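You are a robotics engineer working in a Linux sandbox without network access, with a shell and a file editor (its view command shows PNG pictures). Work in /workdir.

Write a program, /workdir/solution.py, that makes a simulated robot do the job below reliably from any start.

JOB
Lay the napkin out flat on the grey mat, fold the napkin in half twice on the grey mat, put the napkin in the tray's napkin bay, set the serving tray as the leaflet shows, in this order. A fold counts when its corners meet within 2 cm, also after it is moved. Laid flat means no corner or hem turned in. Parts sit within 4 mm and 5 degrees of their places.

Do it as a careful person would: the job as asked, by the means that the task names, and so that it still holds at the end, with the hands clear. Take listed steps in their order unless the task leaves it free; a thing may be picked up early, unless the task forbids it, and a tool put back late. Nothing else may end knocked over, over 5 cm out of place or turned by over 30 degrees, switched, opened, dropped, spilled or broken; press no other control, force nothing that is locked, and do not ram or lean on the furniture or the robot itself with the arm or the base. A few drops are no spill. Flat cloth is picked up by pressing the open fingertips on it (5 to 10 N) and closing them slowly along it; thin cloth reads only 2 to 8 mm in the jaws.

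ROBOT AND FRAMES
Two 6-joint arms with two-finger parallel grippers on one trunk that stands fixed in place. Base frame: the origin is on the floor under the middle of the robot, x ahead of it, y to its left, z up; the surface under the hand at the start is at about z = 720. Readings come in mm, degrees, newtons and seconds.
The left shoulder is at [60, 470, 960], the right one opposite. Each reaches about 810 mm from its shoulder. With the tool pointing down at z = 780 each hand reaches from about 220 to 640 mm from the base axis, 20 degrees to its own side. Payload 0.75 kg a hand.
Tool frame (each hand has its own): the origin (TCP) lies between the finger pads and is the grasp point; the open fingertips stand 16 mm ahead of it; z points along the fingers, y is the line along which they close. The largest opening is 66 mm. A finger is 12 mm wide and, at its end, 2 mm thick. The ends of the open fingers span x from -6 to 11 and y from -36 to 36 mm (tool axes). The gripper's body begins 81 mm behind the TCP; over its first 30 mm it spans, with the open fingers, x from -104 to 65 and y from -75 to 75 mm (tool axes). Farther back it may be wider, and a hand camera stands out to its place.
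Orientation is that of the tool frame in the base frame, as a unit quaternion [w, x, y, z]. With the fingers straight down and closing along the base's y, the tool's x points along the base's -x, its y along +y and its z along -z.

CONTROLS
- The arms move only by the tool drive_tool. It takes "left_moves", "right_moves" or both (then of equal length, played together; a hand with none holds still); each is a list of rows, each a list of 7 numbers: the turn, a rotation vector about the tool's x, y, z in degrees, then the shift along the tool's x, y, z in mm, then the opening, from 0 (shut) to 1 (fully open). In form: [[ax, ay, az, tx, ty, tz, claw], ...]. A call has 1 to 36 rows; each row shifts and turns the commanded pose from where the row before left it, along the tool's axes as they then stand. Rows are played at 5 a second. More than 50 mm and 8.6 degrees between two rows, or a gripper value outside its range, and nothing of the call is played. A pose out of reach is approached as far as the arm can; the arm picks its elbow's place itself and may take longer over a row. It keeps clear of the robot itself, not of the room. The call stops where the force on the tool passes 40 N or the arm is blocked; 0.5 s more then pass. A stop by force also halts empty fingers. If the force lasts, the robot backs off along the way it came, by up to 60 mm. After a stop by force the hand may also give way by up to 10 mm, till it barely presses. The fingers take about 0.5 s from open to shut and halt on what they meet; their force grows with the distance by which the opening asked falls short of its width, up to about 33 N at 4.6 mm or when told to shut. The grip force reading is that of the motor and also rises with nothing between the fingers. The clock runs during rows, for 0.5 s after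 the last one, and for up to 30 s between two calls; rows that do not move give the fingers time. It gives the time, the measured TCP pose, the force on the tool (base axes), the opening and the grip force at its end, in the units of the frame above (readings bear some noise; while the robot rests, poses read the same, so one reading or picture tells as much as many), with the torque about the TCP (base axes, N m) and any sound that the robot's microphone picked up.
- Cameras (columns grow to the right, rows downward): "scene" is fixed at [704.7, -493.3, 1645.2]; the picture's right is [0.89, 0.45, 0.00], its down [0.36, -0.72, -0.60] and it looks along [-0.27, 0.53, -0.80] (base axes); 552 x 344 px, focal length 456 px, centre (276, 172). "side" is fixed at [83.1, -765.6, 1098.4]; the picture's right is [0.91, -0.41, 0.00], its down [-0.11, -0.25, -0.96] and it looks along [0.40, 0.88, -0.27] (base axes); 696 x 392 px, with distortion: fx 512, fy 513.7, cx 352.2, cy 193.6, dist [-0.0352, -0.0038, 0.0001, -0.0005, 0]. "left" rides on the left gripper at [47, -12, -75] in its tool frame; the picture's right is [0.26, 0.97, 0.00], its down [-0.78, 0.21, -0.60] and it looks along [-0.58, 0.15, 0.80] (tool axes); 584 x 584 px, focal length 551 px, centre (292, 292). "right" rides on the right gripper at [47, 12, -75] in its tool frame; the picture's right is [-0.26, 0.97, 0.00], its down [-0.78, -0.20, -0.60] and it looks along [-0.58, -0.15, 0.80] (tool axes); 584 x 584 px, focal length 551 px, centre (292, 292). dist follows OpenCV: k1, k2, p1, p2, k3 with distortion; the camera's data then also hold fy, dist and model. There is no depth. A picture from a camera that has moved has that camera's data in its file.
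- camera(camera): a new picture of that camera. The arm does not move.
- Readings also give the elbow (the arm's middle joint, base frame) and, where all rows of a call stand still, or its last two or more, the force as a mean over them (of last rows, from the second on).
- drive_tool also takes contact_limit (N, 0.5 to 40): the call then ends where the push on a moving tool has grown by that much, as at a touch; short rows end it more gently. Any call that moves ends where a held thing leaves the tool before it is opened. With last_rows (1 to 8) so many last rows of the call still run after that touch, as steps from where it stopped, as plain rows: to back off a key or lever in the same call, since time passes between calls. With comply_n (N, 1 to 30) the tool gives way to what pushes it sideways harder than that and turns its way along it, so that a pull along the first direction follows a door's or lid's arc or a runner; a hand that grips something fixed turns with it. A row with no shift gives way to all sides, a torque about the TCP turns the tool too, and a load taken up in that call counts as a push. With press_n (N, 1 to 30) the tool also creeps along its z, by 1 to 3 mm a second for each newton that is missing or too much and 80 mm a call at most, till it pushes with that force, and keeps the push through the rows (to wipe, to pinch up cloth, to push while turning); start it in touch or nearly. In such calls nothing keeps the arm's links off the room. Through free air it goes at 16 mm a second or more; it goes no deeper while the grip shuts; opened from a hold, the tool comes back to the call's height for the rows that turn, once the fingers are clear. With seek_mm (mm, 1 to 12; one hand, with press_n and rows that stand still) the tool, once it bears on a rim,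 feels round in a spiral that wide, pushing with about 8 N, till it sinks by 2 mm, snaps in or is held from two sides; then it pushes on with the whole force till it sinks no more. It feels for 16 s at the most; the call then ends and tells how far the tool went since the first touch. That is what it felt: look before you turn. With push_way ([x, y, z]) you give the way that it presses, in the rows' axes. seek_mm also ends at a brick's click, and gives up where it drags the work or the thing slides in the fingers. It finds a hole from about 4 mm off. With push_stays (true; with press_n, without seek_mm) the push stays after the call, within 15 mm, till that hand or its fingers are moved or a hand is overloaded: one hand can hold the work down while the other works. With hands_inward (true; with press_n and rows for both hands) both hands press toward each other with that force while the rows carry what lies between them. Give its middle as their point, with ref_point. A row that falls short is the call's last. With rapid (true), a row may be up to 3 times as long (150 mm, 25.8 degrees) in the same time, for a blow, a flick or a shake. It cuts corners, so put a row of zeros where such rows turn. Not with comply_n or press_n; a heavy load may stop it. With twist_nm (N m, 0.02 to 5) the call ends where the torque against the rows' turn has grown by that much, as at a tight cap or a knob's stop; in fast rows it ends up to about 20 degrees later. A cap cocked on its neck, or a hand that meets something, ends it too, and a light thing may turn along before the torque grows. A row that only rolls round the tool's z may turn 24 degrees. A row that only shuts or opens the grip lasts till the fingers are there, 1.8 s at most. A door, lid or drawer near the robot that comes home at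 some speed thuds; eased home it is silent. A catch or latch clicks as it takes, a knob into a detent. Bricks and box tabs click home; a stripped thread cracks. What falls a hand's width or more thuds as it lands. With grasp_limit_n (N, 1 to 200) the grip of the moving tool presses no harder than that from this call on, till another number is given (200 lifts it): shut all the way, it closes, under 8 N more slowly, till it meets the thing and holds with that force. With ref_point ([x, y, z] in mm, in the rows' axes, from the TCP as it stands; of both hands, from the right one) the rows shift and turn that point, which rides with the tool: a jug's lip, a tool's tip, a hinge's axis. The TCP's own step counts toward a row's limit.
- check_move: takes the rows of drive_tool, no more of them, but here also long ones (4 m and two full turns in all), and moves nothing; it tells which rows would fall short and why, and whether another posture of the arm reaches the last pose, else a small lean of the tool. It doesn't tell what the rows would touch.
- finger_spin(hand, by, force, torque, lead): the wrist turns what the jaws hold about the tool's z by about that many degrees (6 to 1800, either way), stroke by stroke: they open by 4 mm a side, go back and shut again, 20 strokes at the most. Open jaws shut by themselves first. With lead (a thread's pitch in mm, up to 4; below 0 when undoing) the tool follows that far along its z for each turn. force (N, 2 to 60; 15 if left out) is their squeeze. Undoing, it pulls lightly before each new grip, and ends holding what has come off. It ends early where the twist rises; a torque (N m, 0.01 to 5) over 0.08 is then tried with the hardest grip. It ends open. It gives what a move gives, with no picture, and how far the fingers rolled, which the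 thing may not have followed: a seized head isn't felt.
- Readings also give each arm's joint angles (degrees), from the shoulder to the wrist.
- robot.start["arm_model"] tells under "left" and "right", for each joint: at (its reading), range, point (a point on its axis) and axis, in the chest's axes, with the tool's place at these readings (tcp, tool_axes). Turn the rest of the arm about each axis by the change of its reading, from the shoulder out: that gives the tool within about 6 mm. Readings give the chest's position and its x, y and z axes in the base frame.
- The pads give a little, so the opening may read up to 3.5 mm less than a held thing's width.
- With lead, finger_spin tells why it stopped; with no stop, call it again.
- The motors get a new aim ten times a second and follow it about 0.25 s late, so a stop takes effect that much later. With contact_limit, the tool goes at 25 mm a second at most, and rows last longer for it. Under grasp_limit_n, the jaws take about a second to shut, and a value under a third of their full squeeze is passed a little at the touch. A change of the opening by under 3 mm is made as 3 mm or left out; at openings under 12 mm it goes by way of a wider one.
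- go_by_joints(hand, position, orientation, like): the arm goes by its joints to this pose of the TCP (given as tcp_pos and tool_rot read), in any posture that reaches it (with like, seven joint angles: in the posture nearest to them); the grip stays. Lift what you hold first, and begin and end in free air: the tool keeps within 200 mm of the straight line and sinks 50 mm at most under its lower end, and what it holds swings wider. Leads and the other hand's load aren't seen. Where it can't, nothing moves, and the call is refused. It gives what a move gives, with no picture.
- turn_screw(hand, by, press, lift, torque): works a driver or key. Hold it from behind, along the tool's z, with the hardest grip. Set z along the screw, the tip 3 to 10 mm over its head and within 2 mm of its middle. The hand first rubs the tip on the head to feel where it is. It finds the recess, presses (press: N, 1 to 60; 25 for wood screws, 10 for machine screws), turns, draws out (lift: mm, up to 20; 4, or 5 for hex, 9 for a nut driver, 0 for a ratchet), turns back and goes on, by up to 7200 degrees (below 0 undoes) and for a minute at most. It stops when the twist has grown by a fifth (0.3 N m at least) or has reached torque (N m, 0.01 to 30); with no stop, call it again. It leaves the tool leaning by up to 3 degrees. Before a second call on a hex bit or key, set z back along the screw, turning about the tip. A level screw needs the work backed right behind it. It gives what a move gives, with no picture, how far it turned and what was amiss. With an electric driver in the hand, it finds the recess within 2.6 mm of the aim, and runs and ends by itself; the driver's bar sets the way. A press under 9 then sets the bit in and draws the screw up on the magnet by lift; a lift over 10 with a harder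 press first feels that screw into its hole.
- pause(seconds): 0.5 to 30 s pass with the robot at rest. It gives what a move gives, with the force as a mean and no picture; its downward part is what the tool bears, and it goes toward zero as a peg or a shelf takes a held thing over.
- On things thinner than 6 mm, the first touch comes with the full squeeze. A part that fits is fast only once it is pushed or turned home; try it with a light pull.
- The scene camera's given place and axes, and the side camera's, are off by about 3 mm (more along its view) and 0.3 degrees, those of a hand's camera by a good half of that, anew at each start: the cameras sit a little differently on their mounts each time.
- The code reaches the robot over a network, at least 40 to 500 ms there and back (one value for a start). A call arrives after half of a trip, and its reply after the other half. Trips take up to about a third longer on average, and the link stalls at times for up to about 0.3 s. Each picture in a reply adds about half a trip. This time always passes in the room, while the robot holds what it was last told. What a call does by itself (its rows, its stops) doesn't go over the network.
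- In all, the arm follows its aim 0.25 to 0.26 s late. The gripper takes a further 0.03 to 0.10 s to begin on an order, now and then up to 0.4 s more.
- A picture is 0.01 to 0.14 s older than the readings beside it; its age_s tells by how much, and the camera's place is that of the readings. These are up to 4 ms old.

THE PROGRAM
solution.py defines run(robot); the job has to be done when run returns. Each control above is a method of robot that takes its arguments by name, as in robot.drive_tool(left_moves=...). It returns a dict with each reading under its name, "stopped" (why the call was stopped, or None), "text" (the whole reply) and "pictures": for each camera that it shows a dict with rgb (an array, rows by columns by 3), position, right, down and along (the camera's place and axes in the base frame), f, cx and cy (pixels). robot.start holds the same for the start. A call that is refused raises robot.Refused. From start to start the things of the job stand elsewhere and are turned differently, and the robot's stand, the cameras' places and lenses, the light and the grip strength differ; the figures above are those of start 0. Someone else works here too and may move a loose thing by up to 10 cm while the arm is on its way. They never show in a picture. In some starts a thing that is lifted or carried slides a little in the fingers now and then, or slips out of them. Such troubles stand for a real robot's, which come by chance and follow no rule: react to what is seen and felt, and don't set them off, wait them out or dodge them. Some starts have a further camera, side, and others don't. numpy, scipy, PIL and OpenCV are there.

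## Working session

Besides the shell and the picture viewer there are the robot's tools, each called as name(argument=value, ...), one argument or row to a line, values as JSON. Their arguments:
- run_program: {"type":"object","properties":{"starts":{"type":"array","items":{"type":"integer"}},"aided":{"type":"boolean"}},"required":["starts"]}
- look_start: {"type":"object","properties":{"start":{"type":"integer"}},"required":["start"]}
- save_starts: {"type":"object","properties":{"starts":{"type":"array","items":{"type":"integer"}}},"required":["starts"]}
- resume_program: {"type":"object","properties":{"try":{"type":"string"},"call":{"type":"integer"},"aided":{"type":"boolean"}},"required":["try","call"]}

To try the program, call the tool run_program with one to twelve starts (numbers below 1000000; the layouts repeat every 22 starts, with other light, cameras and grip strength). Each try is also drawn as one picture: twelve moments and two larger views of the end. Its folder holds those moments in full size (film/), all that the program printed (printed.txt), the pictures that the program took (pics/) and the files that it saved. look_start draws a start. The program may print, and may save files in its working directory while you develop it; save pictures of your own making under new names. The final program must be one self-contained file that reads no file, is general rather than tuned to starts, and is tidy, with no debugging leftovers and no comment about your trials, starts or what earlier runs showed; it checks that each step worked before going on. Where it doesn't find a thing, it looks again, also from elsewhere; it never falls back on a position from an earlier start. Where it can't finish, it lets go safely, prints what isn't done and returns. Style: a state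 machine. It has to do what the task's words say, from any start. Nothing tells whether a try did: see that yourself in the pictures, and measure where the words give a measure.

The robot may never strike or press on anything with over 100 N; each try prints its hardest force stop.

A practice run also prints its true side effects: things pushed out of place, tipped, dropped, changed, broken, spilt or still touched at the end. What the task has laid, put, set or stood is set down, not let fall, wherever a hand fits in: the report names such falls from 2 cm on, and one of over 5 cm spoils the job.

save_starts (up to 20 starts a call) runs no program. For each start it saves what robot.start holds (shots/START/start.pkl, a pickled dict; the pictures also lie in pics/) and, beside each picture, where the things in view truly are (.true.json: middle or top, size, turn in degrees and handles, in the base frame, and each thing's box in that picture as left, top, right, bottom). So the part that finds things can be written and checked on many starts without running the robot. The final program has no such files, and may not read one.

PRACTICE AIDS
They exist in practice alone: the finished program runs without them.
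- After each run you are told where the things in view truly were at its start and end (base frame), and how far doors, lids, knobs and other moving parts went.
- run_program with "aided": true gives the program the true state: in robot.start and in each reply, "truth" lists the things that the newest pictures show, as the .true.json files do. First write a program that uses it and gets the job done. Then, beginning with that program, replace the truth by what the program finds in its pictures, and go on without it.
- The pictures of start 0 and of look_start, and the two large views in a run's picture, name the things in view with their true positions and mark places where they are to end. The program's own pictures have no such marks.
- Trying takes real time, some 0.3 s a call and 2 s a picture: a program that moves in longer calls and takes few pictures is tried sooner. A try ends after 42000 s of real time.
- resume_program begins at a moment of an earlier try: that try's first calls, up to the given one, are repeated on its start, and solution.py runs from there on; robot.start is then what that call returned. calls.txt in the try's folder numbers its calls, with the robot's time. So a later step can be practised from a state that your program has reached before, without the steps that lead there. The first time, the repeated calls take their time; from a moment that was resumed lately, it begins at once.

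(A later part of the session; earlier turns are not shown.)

```bash
cd /workdir; cat src/a_core.py
```

```text
"""Lay out and fold a napkin, put it in the tray's bay and set the condiment tray.

Lengths are in mm and angles in degrees; places are in the robot's base frame.
"""
import warnings

import cv2
import numpy as np
from scipy import ndimage
from scipy.optimize import least_squares
from scipy.spatial.transform import Rotation

TABLE = 720.0
UP = np.array([0.0, 0.0, 1.0])


class Trouble(Exception):
    """A step did not work out."""


# ---------------------------------------------------------------- geometry

def turn(*vector):
    return Rotation.from_rotvec(np.ravel(vector), degrees=True).as_matrix()


def turn_vector(matrix):
    return Rotation.from_matrix(matrix).as_rotvec(degrees=True)


def turn_between(a, b):
    axis = np.cross(a, b)
    return turn(unit(axis) * np.degrees(np.arctan2(norm(axis), np.dot(a, b))))


def norm(v):
    return np.linalg.norm(v, axis=-1)


def unit(v):
    v = np.asarray(v, float)
    return v / np.maximum(norm(v), 1e-9)[..., None]


def heading(angle):
    return np.array([np.cos(np.radians(angle)), np.sin(np.radians(angle)), 0.0])


def bearing(v):
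    return np.degrees(np.arctan2(v[1], v[0]))


def wrap(angle, period=360.0):
    return (angle + period / 2) % period - period / 2


def at(p, z):
    return np.array([p[0], p[1], z], float)


def ease(t):
    return t * t * (3 - 2 * t)


# -------------------------------------------------------------------- arms

JAW = 66.0          # widest opening
TIP = 16.0          # the fingertips stand this far ahead of the TCP
ROLL = 168.0        # the wrist rolls this far either way
FINGERS_DOWN = np.diag([-1.0, 1.0, -1.0])
CAMERA_PLACE, CAMERA_SIGHT = np.array([47.0, -12.0, -75.0]), np.array([-0.58, 0.15, 0.80])


def facing(yaw, lean=0.0, side=0.0):
    """Tool axes with the fingers down and closing across yaw, then leaning toward it and to its left."""
    return turn(0, 0, yaw) @ turn(side, -lean, 0) @ FINGERS_DOWN


class Arm:
    """Kinematics of one arm, with the offsets between its motors and its links."""

    LINKS = np.array([[0, 0, 0], [60, 0, 300], [0, 0, 300], [0, 0, 0], [0, 0, 0], [0, 0, 200]], float)
    MOVING = [0, 1, 3, 4, 5, 6]
    GIVE = np.array([0, 1.75, 2.1, 0, 0, 0]) * 1e-4     # degrees for each N mm
    BENCH = np.array([208.0, 615.0, 836.0])     # a corner of the bench that the arms stand on
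    HAND = np.array([[-30, 0, -96, 44], [0, 0, -96, 38], [0, 0, -150, 14],
                     [0, 0, -200, 10], [0, 60, -96, 24], [0, -60, -96, 24]], float)  # balls round the hand: place in tool axes, radius

    def __init__(self, name, start):
        model = start["arm_model"][name]
        self.name, self.side = name, 1 if name == "left" else -1
        self.shoulder = np.array(model["point"][1]) + start["chest position"]
        s = model["axis"][0][2]
        self.axes = np.array([[0, 0, s], [0, 1, 0], [0, 1, 0], [0, 0, s], [0, 1, 0], [0, 0, s]], float)
        self.limits = np.array(model["range"])[self.MOVING]
        self.offsets = np.zeros(6)
        self.mount = np.zeros(6)
        self.lag = np.zeros(6)
        self.read(start)
        self.command = self.read_pose
        self.opening = min(self.width, JAW)

    def read(self, reply):
        w, x, y, z = reply[self.name + "_tool_rot"]
        self.read_pose = (np.array(reply[self.name + "_tcp_pos"]), Rotation.from_quat([x, y, z, w]).as_matrix())
        self.joints = np.array(reply[self.name + "_joint angles"])[self.MOVING]
        self.width = reply[self.name + "_grip_width"]
        self.force = np.array(reply.get(self.name + "_mean force", reply[self.name + "_force"]))

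    def chain(self, q):
        """The tool's pose, and each joint's axis and place."""
        p, R, axes, places = self.shoulder, np.eye(3), [], []
        for axis, link, angle in zip(self.axes, self.LINKS, q):
            axes.append(R @ axis)
            places.append(p)
            R = R @ turn(axis * angle)
            p = p + R @ link
        return p, R, np.array(axes), np.array(places)

    def solve(self, p, R, near=np.zeros(6)):
        """Joint angles for a pose, elbow up and forearm rolled as in near; None if it is too far or too near."""
        wrist = p - R @ self.LINKS[5] - self.shoulder
        upper, fore, far = norm(self.LINKS[1]), norm(self.LINKS[2]), norm(wrist)
        if not 60 < far < upper + fore - 2:
            return None
        crank = np.degrees(np.arctan2(self.LINKS[1, 0], self.LINKS[1, 2]))
        lean = np.degrees(np.arctan2(norm(wrist[:2]), wrist[2])
                          - np.arccos((upper ** 2 + far ** 2 - fore ** 2) / (2 * upper * far)))
        bend = np.degrees(np.arccos((far ** 2 - upper ** 2 - fore ** 2) / (2 * upper * fore)))
        rest = (turn(0, 0, bearing(wrist)) @ turn(0, lean + bend, 0)).T @ R
        s = self.axes[0, 2]
        roll = s * near[3] + wrap(bearing(rest[:, 2]) - s * near[3], 180)
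        rest = turn(0, 0, -roll) @ rest
        pitch = np.degrees(np.arctan2(rest[0, 2], rest[2, 2]))
        spin = bearing((turn(0, -pitch, 0) @ rest)[:, 0])
        return np.array([s * bearing(wrist), lean - crank, bend + crank, s * roll, pitch, s * spin])

    def reaches(self, p, R, spare=1.0):
        q, margin = self.solve(p, R), spare * np.array([2, 2, 2, 5, 5, 5])
        if q is None or not 23 + margin[2] < q[2] < 155 - margin[2]:
            return False
        hand = p + self.HAND[:, :3] @ R.T
        if np.any(norm(np.maximum(np.abs(hand) - self.BENCH, 0)) < self.HAND[:, 3] + 4 * spare) or p[0] < 190 and p[2] < 880:
            return False
        q = q - self.offsets
        return bool(np.all(q > self.limits[:, 0] + margin) and np.all(q < self.limits[:, 1] - margin))

    def line(self, first, p, R):
        """Joint angles that take the TCP straight from a posture to a pose, without swinging the wrist over."""
        last = self.solve(p, R)
        if last is None:
            raise Trouble(f"the {self.name} hand cannot reach {np.round(p)}")
        ends = np.array([[*place, *self.stance(place, axes)] for place, axes in (self.chain(first)[:2], (p, R))])
        keys = np.linspace(*ends, 13)
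        try:
            q = [first]
            for key in keys[1:-1]:
                q.append(self.solve(key[:3], self.nearest_attitude(key[:3], *key[3:], spare=0.0), q[-1]))
            q = np.array(q + [self.solve(p, R, q[-1])])
            steps = np.abs(np.diff(q[:, 3:], axis=0))
            if (steps.max() < 40 and np.abs(q[:, 3]).max() < 140 and np.abs(q[:, 5]).max() < 174
                    and steps[np.abs(q[1:, 4]) < 8, 0].sum() < 6):
                return q
        except Trouble:
            pass
        if abs(last[4]) < 3:
            last[3], last[5] = first[3], np.clip(last[3] + last[5] - first[3], -ROLL, ROLL)
        q = np.linspace(first, last, 13)
        share = np.concatenate([[0], np.cumsum(np.clip(np.abs(q[1:, 4] + q[:-1, 4]) / 2 - 6, 0.01, 15))])
        rolled = first[3] + (last[3] - first[3]) * share / share[-1]
        q[:, 3], q[:, 5] = rolled, np.clip(q[:, 5] + q[:, 3] - rolled, -174, 174)
        for joints, key in zip(q[1:-1], keys[1:-1]):
            for _ in range(4):
                here, _, axes, places = self.chain(joints)
                step = np.linalg.lstsq(np.cross(axes[:3], here - places[:3]).T, key[:3] - here, rcond=0.05)[0]
                joints[:3] = np.clip(joints[:3] + np.clip(np.degrees(step), -15, 15), [-170, -100, 25], [170, 68, 153])
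        return q

    def yielding(self, q, newtons):
        """How far beyond a posture the soft joints must be sent to press down that hard in it."""
        p, _, axes, places = self.chain(q)
        return (np.cross(p - places, -UP) * axes).sum(1) * self.GIVE * newtons

    def error(self, q, offsets=None):
        """The shift and turn that take a read pose to the true one."""
        p, R = self.chain(q)[:2]
        true_p, true_R = self.chain(q + (self.offsets if offsets is None else offsets))[:2]
        change = true_R @ R.T
        return true_p - change @ p, change

    @property
    def pose(self):
        shift, change = self.error(self.joints)
        return shift + change @ self.read_pose[0], change @ self.read_pose[1]

    @property
    def place(self):
        return self.pose[0]

    @property
    def tips(self):
        p, R = self.pose
        return p + R[:, 2] * TIP

    @property
    def holds(self):
        return self.opening == 0 and self.width > 0.25

    def azimuth(self, p):
        return bearing(np.asarray(p[:2]) - self.shoulder[:2])

    def attitude(self, p, lean=0.0, roll=0.0, side=0.0):
        """Fingers down, rolled about themselves, then leaning away from the shoulder and to its left."""
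        return facing(self.azimuth(p), lean, side) @ turn(0, 0, -roll)

    def stance(self, p, R):
        """The lean, roll and side that attitude() takes for this pose."""
        local = turn(0, 0, -self.azimuth(p)) @ R
        swing = turn_between(-UP, local[:, 2])
        side, back, _ = turn_vector(swing)
        return -back, bearing((swing.T @ local @ FINGERS_DOWN)[:, 0]), side

    def nearest_attitude(self, p, lean, roll, side=0.0, spare=1.0):
        """The attitude, with its lean changed as little as the arm's reach demands."""
        for change in sorted(range(-70, 71), key=abs):
            R = self.attitude(p, lean + change, roll, side)
            if self.reaches(p, R, spare):
                return R
        raise Trouble(f"the {self.name} hand cannot reach {np.round(p)}")

    def aim(self, p, lean=0.0, yaw=None, opening=None):
        """A stop for Body.go(); with the fingers down the camera looks toward yaw and they close across it."""
        return self.rolled(p, lean, 0.0 if yaw is None else np.clip(wrap(yaw - self.azimuth(p)), -ROLL, ROLL), opening)

    def rolled(self, p, lean, roll, opening=None):
        p = np.asarray(p, float)
        return p, self.nearest_attitude(p, lean, roll), opening

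    def handy(self, p, yaw):
        """Of yaw and its opposite, the one that rolls the wrist less."""
        return self.azimuth(p) + wrap(yaw - self.azimuth(p), 180)

    def poised(self, spot, R, opening=None):
        """A stop with the fingertips on a spot, leaning away from R as little as the reach demands."""
        out = np.cross(heading(self.azimuth(spot)), UP)
        for lean in sorted(range(-30, 61, 2), key=abs):
            axes = turn(out * lean) @ R
            if self.reaches(spot - axes[:, 2] * TIP, axes, 1.5):
                return spot - axes[:, 2] * TIP, axes, opening
        raise Trouble(f"the {self.name} hand cannot reach {np.round(spot)}")

    def standing(self, spot, yaw, lean=0.0):
        """Tool axes with both fingertips on a spot, closing across yaw and leaning as near to lean as may be."""
        for change in sorted(range(-44, 45, 2), key=abs):
            R = facing(yaw, lean + change)
            if all(self.reaches(spot - R[:, 2] * TIP + rise * UP, R, spare) for rise, spare in ((-24, 0), (0, 1.5), (50, 1.5))):
                return R
        raise Trouble(f"the {self.name} hand cannot stand at {np.round(spot)}")

    def pointing(self, p, yaw, lean, opening=None):
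        """A stop with the fingers as near to that yaw and lean as the reach allows."""
        ways = [(way, change) for way in np.linspace(yaw, self.azimuth(p), 6) for change in range(-30, 22, 3)]
        for way, change in sorted(ways, key=lambda option: abs(option[0] - yaw) + abs(option[1])):
            if self.reaches(p, facing(way, lean + change)):
                return p, facing(way, lean + change), opening
        raise Trouble(f"the {self.name} hand cannot reach {np.round(p)}")

    def within_reach(self, x, radius):
        """The spot on the table at that x and that far from the shoulder, toward the other arm."""
        across = np.sqrt(radius ** 2 - (x - self.shoulder[0]) ** 2)
        return np.array([x, self.shoulder[1] - self.side * across, TABLE])

    def overlooking(self, spot, height):
        """A stop from which the camera looks down at a spot, as steeply as the arm allows."""
        out = heading(self.azimuth(spot))
        ways = [(slant, share) for slant in range(0, 66, 3) for share in (1.0, 0.88, 0.76)]
        for slant, share in sorted(ways, key=lambda way: way[0] - 200 * way[1]):
            stop = self.sighting(spot + height * share * (turn(np.cross(out, UP) * slant) @ UP), spot, bearing(out))
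            if stop:
                return stop
        raise Trouble(f"the {self.name} camera cannot look at {np.round(spot)}")

    def sighting(self, eye, target, yaw=None):
        """A stop that puts the hand's camera at eye, looking at target; None if it is out of reach."""
        mirror = np.array([1, self.side, 1])
        way = unit(np.asarray(target, float) - eye)
        yaw = bearing(way) if yaw is None else yaw
        tilt = np.degrees(np.arctan2(way @ heading(yaw), -way[2]))
        R = facing(yaw, tilt - 36)
        R = turn_between(R @ (CAMERA_SIGHT * mirror), way) @ R
        p = eye - R @ (CAMERA_PLACE * mirror)
        return (p, R, JAW) if self.reaches(p, R) else None


# ---------------------------------------------------------------- pictures

FINGER_SHAPES = ([[0, 118], [135, 105], [132, 195], [0, 435]],
                 [[445, 245], [472, 192], [584, 255], [584, 584], [505, 584]])


class View:
    """A picture with its camera; a hand camera's place follows the arm's calibration."""

    def __init__(self, name, picture, arm=None):
        self.name, self.arm, self.rgb = name, arm, np.asarray(picture["rgb"])
        self.focal = np.array([picture["f"], picture.get("fy", picture["f"])])
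        self.centre = np.array([picture["cx"], picture["cy"]])
        self.bulge = np.array(picture.get("dist", [0.0, 0.0]))[:2]
        u, _, v = np.linalg.svd(np.array([picture["right"], picture["down"], picture["along"]]).T)
        self.given = (np.array(picture["position"], float), u @ v)
        self.joints = arm.joints if arm else None
        self.width = arm.width if arm else None
        self.locate()

    def located(self, offsets, mount):
        p, R = self.given
        shift, change = self.arm.error(self.joints, offsets)
        return shift + change @ (p + R @ mount[3:]), change @ R @ turn(mount[:3])

    def locate(self):
        self.eye, self.axes = self.located(self.arm.offsets, self.arm.mount) if self.arm else self.given

    def project(self, points):
        """Pixel indices of points; those behind the camera land far outside."""
        c = (np.asarray(points, float) - self.eye) @ self.axes
        x = np.where(c[..., 2:] > 1, c[..., :2] / np.maximum(c[..., 2:], 1), 50.0)
        r2 = np.minimum((x ** 2).sum(-1, keepdims=True), 1.5)
        return x * (1 + self.bulge[0] * r2 + self.bulge[1] * r2 ** 2) * self.focal + self.centre - 0.5

    def own_rays(self, pixels):
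        x = seen = (np.asarray(pixels, float) + 0.5 - self.centre) / self.focal
        for _ in range(4):
            r2 = (x ** 2).sum(-1, keepdims=True)
            x = seen / (1 + self.bulge[0] * r2 + self.bulge[1] * r2 ** 2)
        return unit(np.concatenate([x, np.ones_like(x[..., :1])], -1))

    def on_level(self, pixels, z):
        rays = self.own_rays(pixels) @ self.axes.T
        return self.eye + rays * ((z - self.eye[2]) / np.minimum(rays[..., 2:], -1e-3))

    def shows(self, image, points):
        """What an image of this view holds at a grid of points; NaN where they are not seen."""
        image = image.astype(np.float32)
        image[self.free() == 0] = np.nan
        return cv2.remap(image, self.project(points).astype(np.float32), None, cv2.INTER_LINEAR,
                         borderValue=(np.nan,) * 3)

    def free(self):
        """The part of the picture that the open fingers leave free."""
        mask = np.ones(self.rgb.shape[:2], np.uint8)
        if self.arm:
            for shape in FINGER_SHAPES:
                cv2.fillPoly(mask, [np.array(shape)], 0)
            mask = cv2.erode(mask if self.name == "left" else mask[:, ::-1].copy(), np.ones((11, 11), np.uint8))
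        return mask


# ------------------------------------------------------------------ motion

class Body:
    """Both arms and the cameras, moved in true poses."""

    ROW_MM, ROW_DEGREES, ROWS = 46.0, 7.9, 36

    def __init__(self, robot):
        self.robot = robot
        self.left, self.right = Arm("left", robot.start), Arm("right", robot.start)
        self.arms = (self.left, self.right)

    def other(self, arm):
        return self.right if arm is self.left else self.left

    def take(self, reply):
        for arm in self.arms:
            arm.read(reply)
        return reply

    def view(self, camera):
        arm = camera if isinstance(camera, Arm) else None
        name = arm.name if arm else camera
        return View(name, self.robot.camera(camera=name)["pictures"][name], arm)

    def wait(self, seconds):
        self.take(self.robot.pause(seconds=seconds))

    def drive(self, aims, **options):
        """Play rows through the aims, {arm: [(place, axes, opening), ...]} as the motors read them.

        Returns why they were cut short, or None.
        """
        count = len(next(iter(aims.values())))
        for first in range(0, count, self.ROWS):
            moves = {}
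            for arm, poses in aims.items():
                rows = moves[arm.name + "_moves"] = []
                for p, R, opening in poses[first:first + self.ROWS]:
                    last_p, last_R = arm.command
                    row = [*turn_vector(last_R.T @ R), *(last_R.T @ (p - last_p)), np.clip(opening / JAW, 0, 1)]
                    rows.append([float(v) for v in row])
                    arm.command, arm.opening = (p, R), opening
            reply = self.take(self.robot.drive_tool(**moves, **options))
            stopped = reply["stopped"] or next((key for key in reply if "out of reach" in key), None)
            if stopped or "press_n" in options:
                for arm in aims:
                    arm.command = arm.read_pose
            if stopped:
                return stopped
        return None

    def follow(self, curves, speed=200.0, **options):
        """Move along curves, {arm: t -> (joint angles, opening)} with t from 0 to 1, at up to speed mm/s."""
        gaps = {}
        for arm, curve in curves.items():
            p, R = arm.chain(curve(0)[0] - arm.offsets)[:2]
            gaps[arm] = arm.command[0] - p, turn_vector(arm.command[1] @ R.T)

        def aims_at(arm, times):
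            for t in times:
                q, opening = curves[arm](t)
                p, R = arm.chain(q - arm.offsets)[:2]
                left = max(0.0, 1 - 4 * t)
                yield p + gaps[arm][0] * left, turn(gaps[arm][1] * left) @ R, opening

        fine = np.linspace(0, 1, 61)
        effort = np.zeros(len(fine) - 1)
        for arm, curve in curves.items():
            poses = list(aims_at(arm, fine))
            effort = np.maximum(effort, np.abs(np.diff([curve(t)[0] for t in fine], axis=0)).max(1) / 14)
            effort = np.maximum(effort, [max(norm(b[0] - a[0]) / min(speed / 5, self.ROW_MM),
                                             norm(turn_vector(a[1].T @ b[1])) / self.ROW_DEGREES)
                                         for a, b in zip(poses, poses[1:])])
        done = np.concatenate([[0], np.cumsum(effort + 1e-6)])
        ramp = 2 if done[-1] > 2 else 0
        for count in range(int(np.ceil(done[-1])) + ramp, 400):
            steps = np.minimum(np.minimum(np.arange(count) + 1, count - np.arange(count)), ramp + 1)
            times = np.interp(np.cumsum(steps) / steps.sum() * done[-1], done, fine)
            aims = {arm: list(aims_at(arm, times)) for arm in curves}
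            if all(norm(b[0] - a[0]) < 49.5 and norm(turn_vector(a[1].T @ b[1])) < 8.5
                   for arm, poses in aims.items() for a, b in zip([arm.command] + poses, poses)):
                return self.drive(aims, **options)
        raise Trouble("no smooth way was found for the arm")

    def route(self, arm, *stops):
        """A curve from here through stops (place, axes, opening); None keeps a value."""
        joints, openings = [arm.joints + arm.offsets], [arm.opening]
        for p, R, opening in stops:
            if R is None:
                R = arm.nearest_attitude(p, *arm.stance(*arm.chain(joints[-1])[:2]))
            joints += list(arm.line(joints[-1], p, R)[1:])
            openings.append(openings[-1] if opening is None else opening)
        table = np.column_stack([joints, np.interp(np.linspace(0, 1, len(joints)), np.linspace(0, 1, len(openings)), openings)])

        def curve(t):
            row = np.array([np.interp(t, np.linspace(0, 1, len(table)), column) for column in table.T])
            return row[:6], row[6]
        return curve

    def move(self, stops, **options):
        """Take arms through their stops, {arm: [stop, ...]}; a way that falls short is taken up again."""
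        for _ in range(3):
            stopped = self.follow({arm: self.route(arm, *way) for arm, way in stops.items()}, **options)
            if not stopped:
                return
            if "out of reach" not in stopped:
                raise Trouble(stopped)
            stops = {arm: way[-1:] for arm, way in stops.items()}
        raise Trouble("an arm did not get where it was sent")

    def go(self, arm, *stops, **options):
        self.move({arm: stops}, **options)

    def go_both(self, left_stops, right_stops, **options):
        self.move({self.left: left_stops, self.right: right_stops}, **options)

    def grip(self, arm, opening, rows=1, **options):
        return self.drive({arm: [(*arm.command, w) for w in np.linspace(arm.opening, opening, rows + 1)[1:]]},
                          **options)

    def shift(self, arm, by, rows=1, **options):
        """Move the command by a true shift, leaving the joints' lag as it is."""
        p, R = arm.command
        by = arm.error(arm.joints)[1].T @ np.asarray(by, float)
        return self.drive({arm: [(p + by * (k + 1) / rows, R, arm.opening) for k in range(rows)]}, **options)

    def settle(self, arm, p, R=None, within=1.5, tries=3):
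        """Work off what the soft joints lag behind a pose."""
        for _ in range(tries):
            here, axes = arm.pose
            twist = np.zeros(3) if R is None else turn_vector(R @ axes.T)
            if norm(p - here) < within and norm(twist) < within / 2:
                break
            step = (p - here) * min(1.0, 20 / max(norm(p - here), 1e-6))
            if self.drive({arm: [(arm.command[0] + step, turn(np.clip(twist, -3, 3)) @ arm.command[1], arm.opening)]}):
                break

    def bear(self, arm, poses, newtons):
        """Press the fingertips down through poses (place of the tips, axes, opening)."""
        aims = []
        for tips, R, opening in poses:
            q = arm.solve(tips - R[:, 2] * TIP, R, arm.joints)
            aims.append((*arm.chain(q + arm.yielding(q, newtons) + arm.lag - arm.offsets)[:2], opening))
        return self.drive({arm: aims})

    def touch(self, arm, spot, R, opening, within=2.0):
        """Set the fingertips down on a spot; returns the spot at the height at which they met it."""
        over, miss = spot - R[:, 2] * TIP, np.zeros(3)
        self.go(arm, (over + 50 * UP, R, opening), (over + 20 * UP, R, opening), speed=160)
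        for tries_left in (2, 1, 0):
            for height in (14, 7):
                self.settle(arm, over + height * UP - miss, R, within=1.0, tries=1)
            if arm.tips[2] > spot[2] + 11:
                self.settle(arm, over + 7 * UP - miss, R, within=1.0, tries=1)
            arm.lag = arm.solve(*arm.command, arm.joints) - arm.solve(*arm.read_pose, arm.joints)
            self.bear(arm, [(spot - miss + UP * z, R, opening) for z in (3, 0, 0)], 2)
            for _ in range(4):
                height = arm.tips[2]
                self.bear(arm, [(at(spot - miss, height), R, opening)], 4)
                if height - arm.tips[2] < 1.2:
                    break
            off = at(arm.tips - spot, 0)
            if not tries_left or abs(off @ R[:, 1]) < within and norm(off) < 2.5 * within:
                return at(spot - miss, arm.tips[2])
            miss = miss + 0.6 * off
            self.go(arm, (over + 30 * UP, R, opening))

    def lower(self, arm, poses, pushes):
        """Lower what the hand holds along poses (place, axes) and push it home; returns how far it stays above the last."""
        (first, R), (last, axes) = poses[0], poses[-1]
        self.go(arm, (first + 11 * UP, R, None), speed=80)
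        for _ in range(7):
            if norm((arm.place - first)[:2]) < 1.1 and arm.place[2] < first[2] + 8:
                break
            self.settle(arm, at(first, min(first[2] + 5, max(arm.place[2] - 1, first[2] + 3))), R, within=0.5, tries=1)
        log('      over', arm.place - first, _)  #D
        arm.lag = arm.solve(*arm.command, arm.joints) - arm.solve(*arm.read_pose, arm.joints)
        self.bear(arm, [(p + R[:, 2] * TIP, R, 0) for p, R in poses], 1)
        for newtons in pushes:
            log('      down', arm.place - last, arm.force)  #D
            if arm.place[2] > last[2] + 10 and arm.force[2] > 7:
                break
            self.bear(arm, [(at(last, max(last[2], arm.place[2] - 3)) + axes[:, 2] * TIP, axes, 0)] * 2, newtons)
        short = arm.place[2] - last[2]
        log('      borne', arm.place - last, arm.force)  #D
        if arm.force[2] > 9:
            self.bear(arm, [(arm.tips, axes, 0)], 0)
        return short

    def pinch(self, arm, spot, R, opening, newtons=5.0, within=2.0, ridge=None):
        """Gather flat cloth between the fingertips; two layers are first pushed up into a ridge that wide."""
        spot = self.touch(arm, spot, R, JAW if ridge else opening, within)
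        if ridge:
            self.bear(arm, [(spot, R, width) for width in [JAW, *np.linspace(JAW, ridge, 10)]], newtons)
            hop = ((6, ridge), (12, ridge), (12, ridge), (12, opening), (12, opening), (6, opening))
            self.bear(arm, [(spot + UP * rise, R, width) for rise, width in hop], 0)
            nap('ridge')  #D
            self.bear(arm, [(spot, R, opening)] * 2, newtons)
        widths = [opening, *np.linspace(opening, 0, 2 + int(opening / 5))]
        for _ in range(3):
            if not self.bear(arm, [(spot, R, width) for width in widths], newtons):
                break
            widths = np.linspace(arm.width, 0, 2 + int(arm.width / 5))
        for side in (1, -1, 1, -1) if ridge else ():
            if arm.width < 5:
                break
            # The ridge's flat top props the jaws apart until it is rocked over.
            log('   pinch w', arm.width, 'F jam')  #D
            rocked = [turn(R[:, 0] * side * angle) @ R for angle in (6, 12, 18, 24, 28, 28, 22, 15, 8, 0)]
            self.bear(arm, [(spot + 2 * UP, axes, 15 if k < 4 else 0) for k, axes in enumerate(rocked)], 2)
            log('   pinch w', arm.width, 'F rocked')  #D
            self.bear(arm, [(spot, R, width) for width in (4, 0, 0)], newtons)
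        log('   pinch', spot, 'tips', arm.tips - spot, 'w', arm.width, 'F', arm.force)  #D
        if not arm.holds:
            self.let_go(arm)
            raise Trouble("the fingers gathered no cloth")

    def slide(self, arm, spot, goal, yaw, turned=0.0):
        """Press the open fingertips on cloth and take it along to the goal, on an arc if it is to turn."""
        way, shares = at(goal - spot, 0), ease(np.linspace(0, 1, 4 + int(max(norm(goal - spot) / 18, abs(turned) / 3.5))))
        first, last = arm.standing(spot, yaw - turned / 2), arm.standing(goal, yaw + turned / 2)
        spot = self.touch(arm, spot, first, 40, within=6)
        chords = shares * np.sinc(shares * turned / 360) / np.sinc(turned / 360)
        self.bear(arm, [(spot + turn(0, 0, (t - 1) * turned / 2) @ way * chord, turn(turn_vector(last @ first.T) * t) @ first, 40)
                        for t, chord in zip(shares, chords)], 6)
        self.go(arm, (arm.place + 60 * UP, None, None))

    def smooth_out(self, arm, way):
        """Set pinched cloth down that way on, and stroke it flat with the opening fingers."""
        tips, R = arm.tips, arm.pose[1]
        spot, arm.lag = at(tips + way, TABLE), np.zeros(6)
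        self.go(arm, (spot - way * 0.4 + 12 * UP - R[:, 2] * TIP, R, None), speed=80)
        self.bear(arm, [(spot, R, 0)], 1)
        self.bear(arm, [(spot, R, opening) for opening in (0, 14, 28, 42)], 3)
        self.go(arm, (arm.place + 90 * UP, None, None))

    def let_go(self, arm, back=(0, 0, 0)):
        """Open a little, so that the fingers take no cloth along, and rise."""
        self.grip(arm, 24, 2)
        self.go(arm, (arm.place + back + 20 * UP, None, None), (arm.place + back + 90 * UP, None, JAW), speed=140)
```

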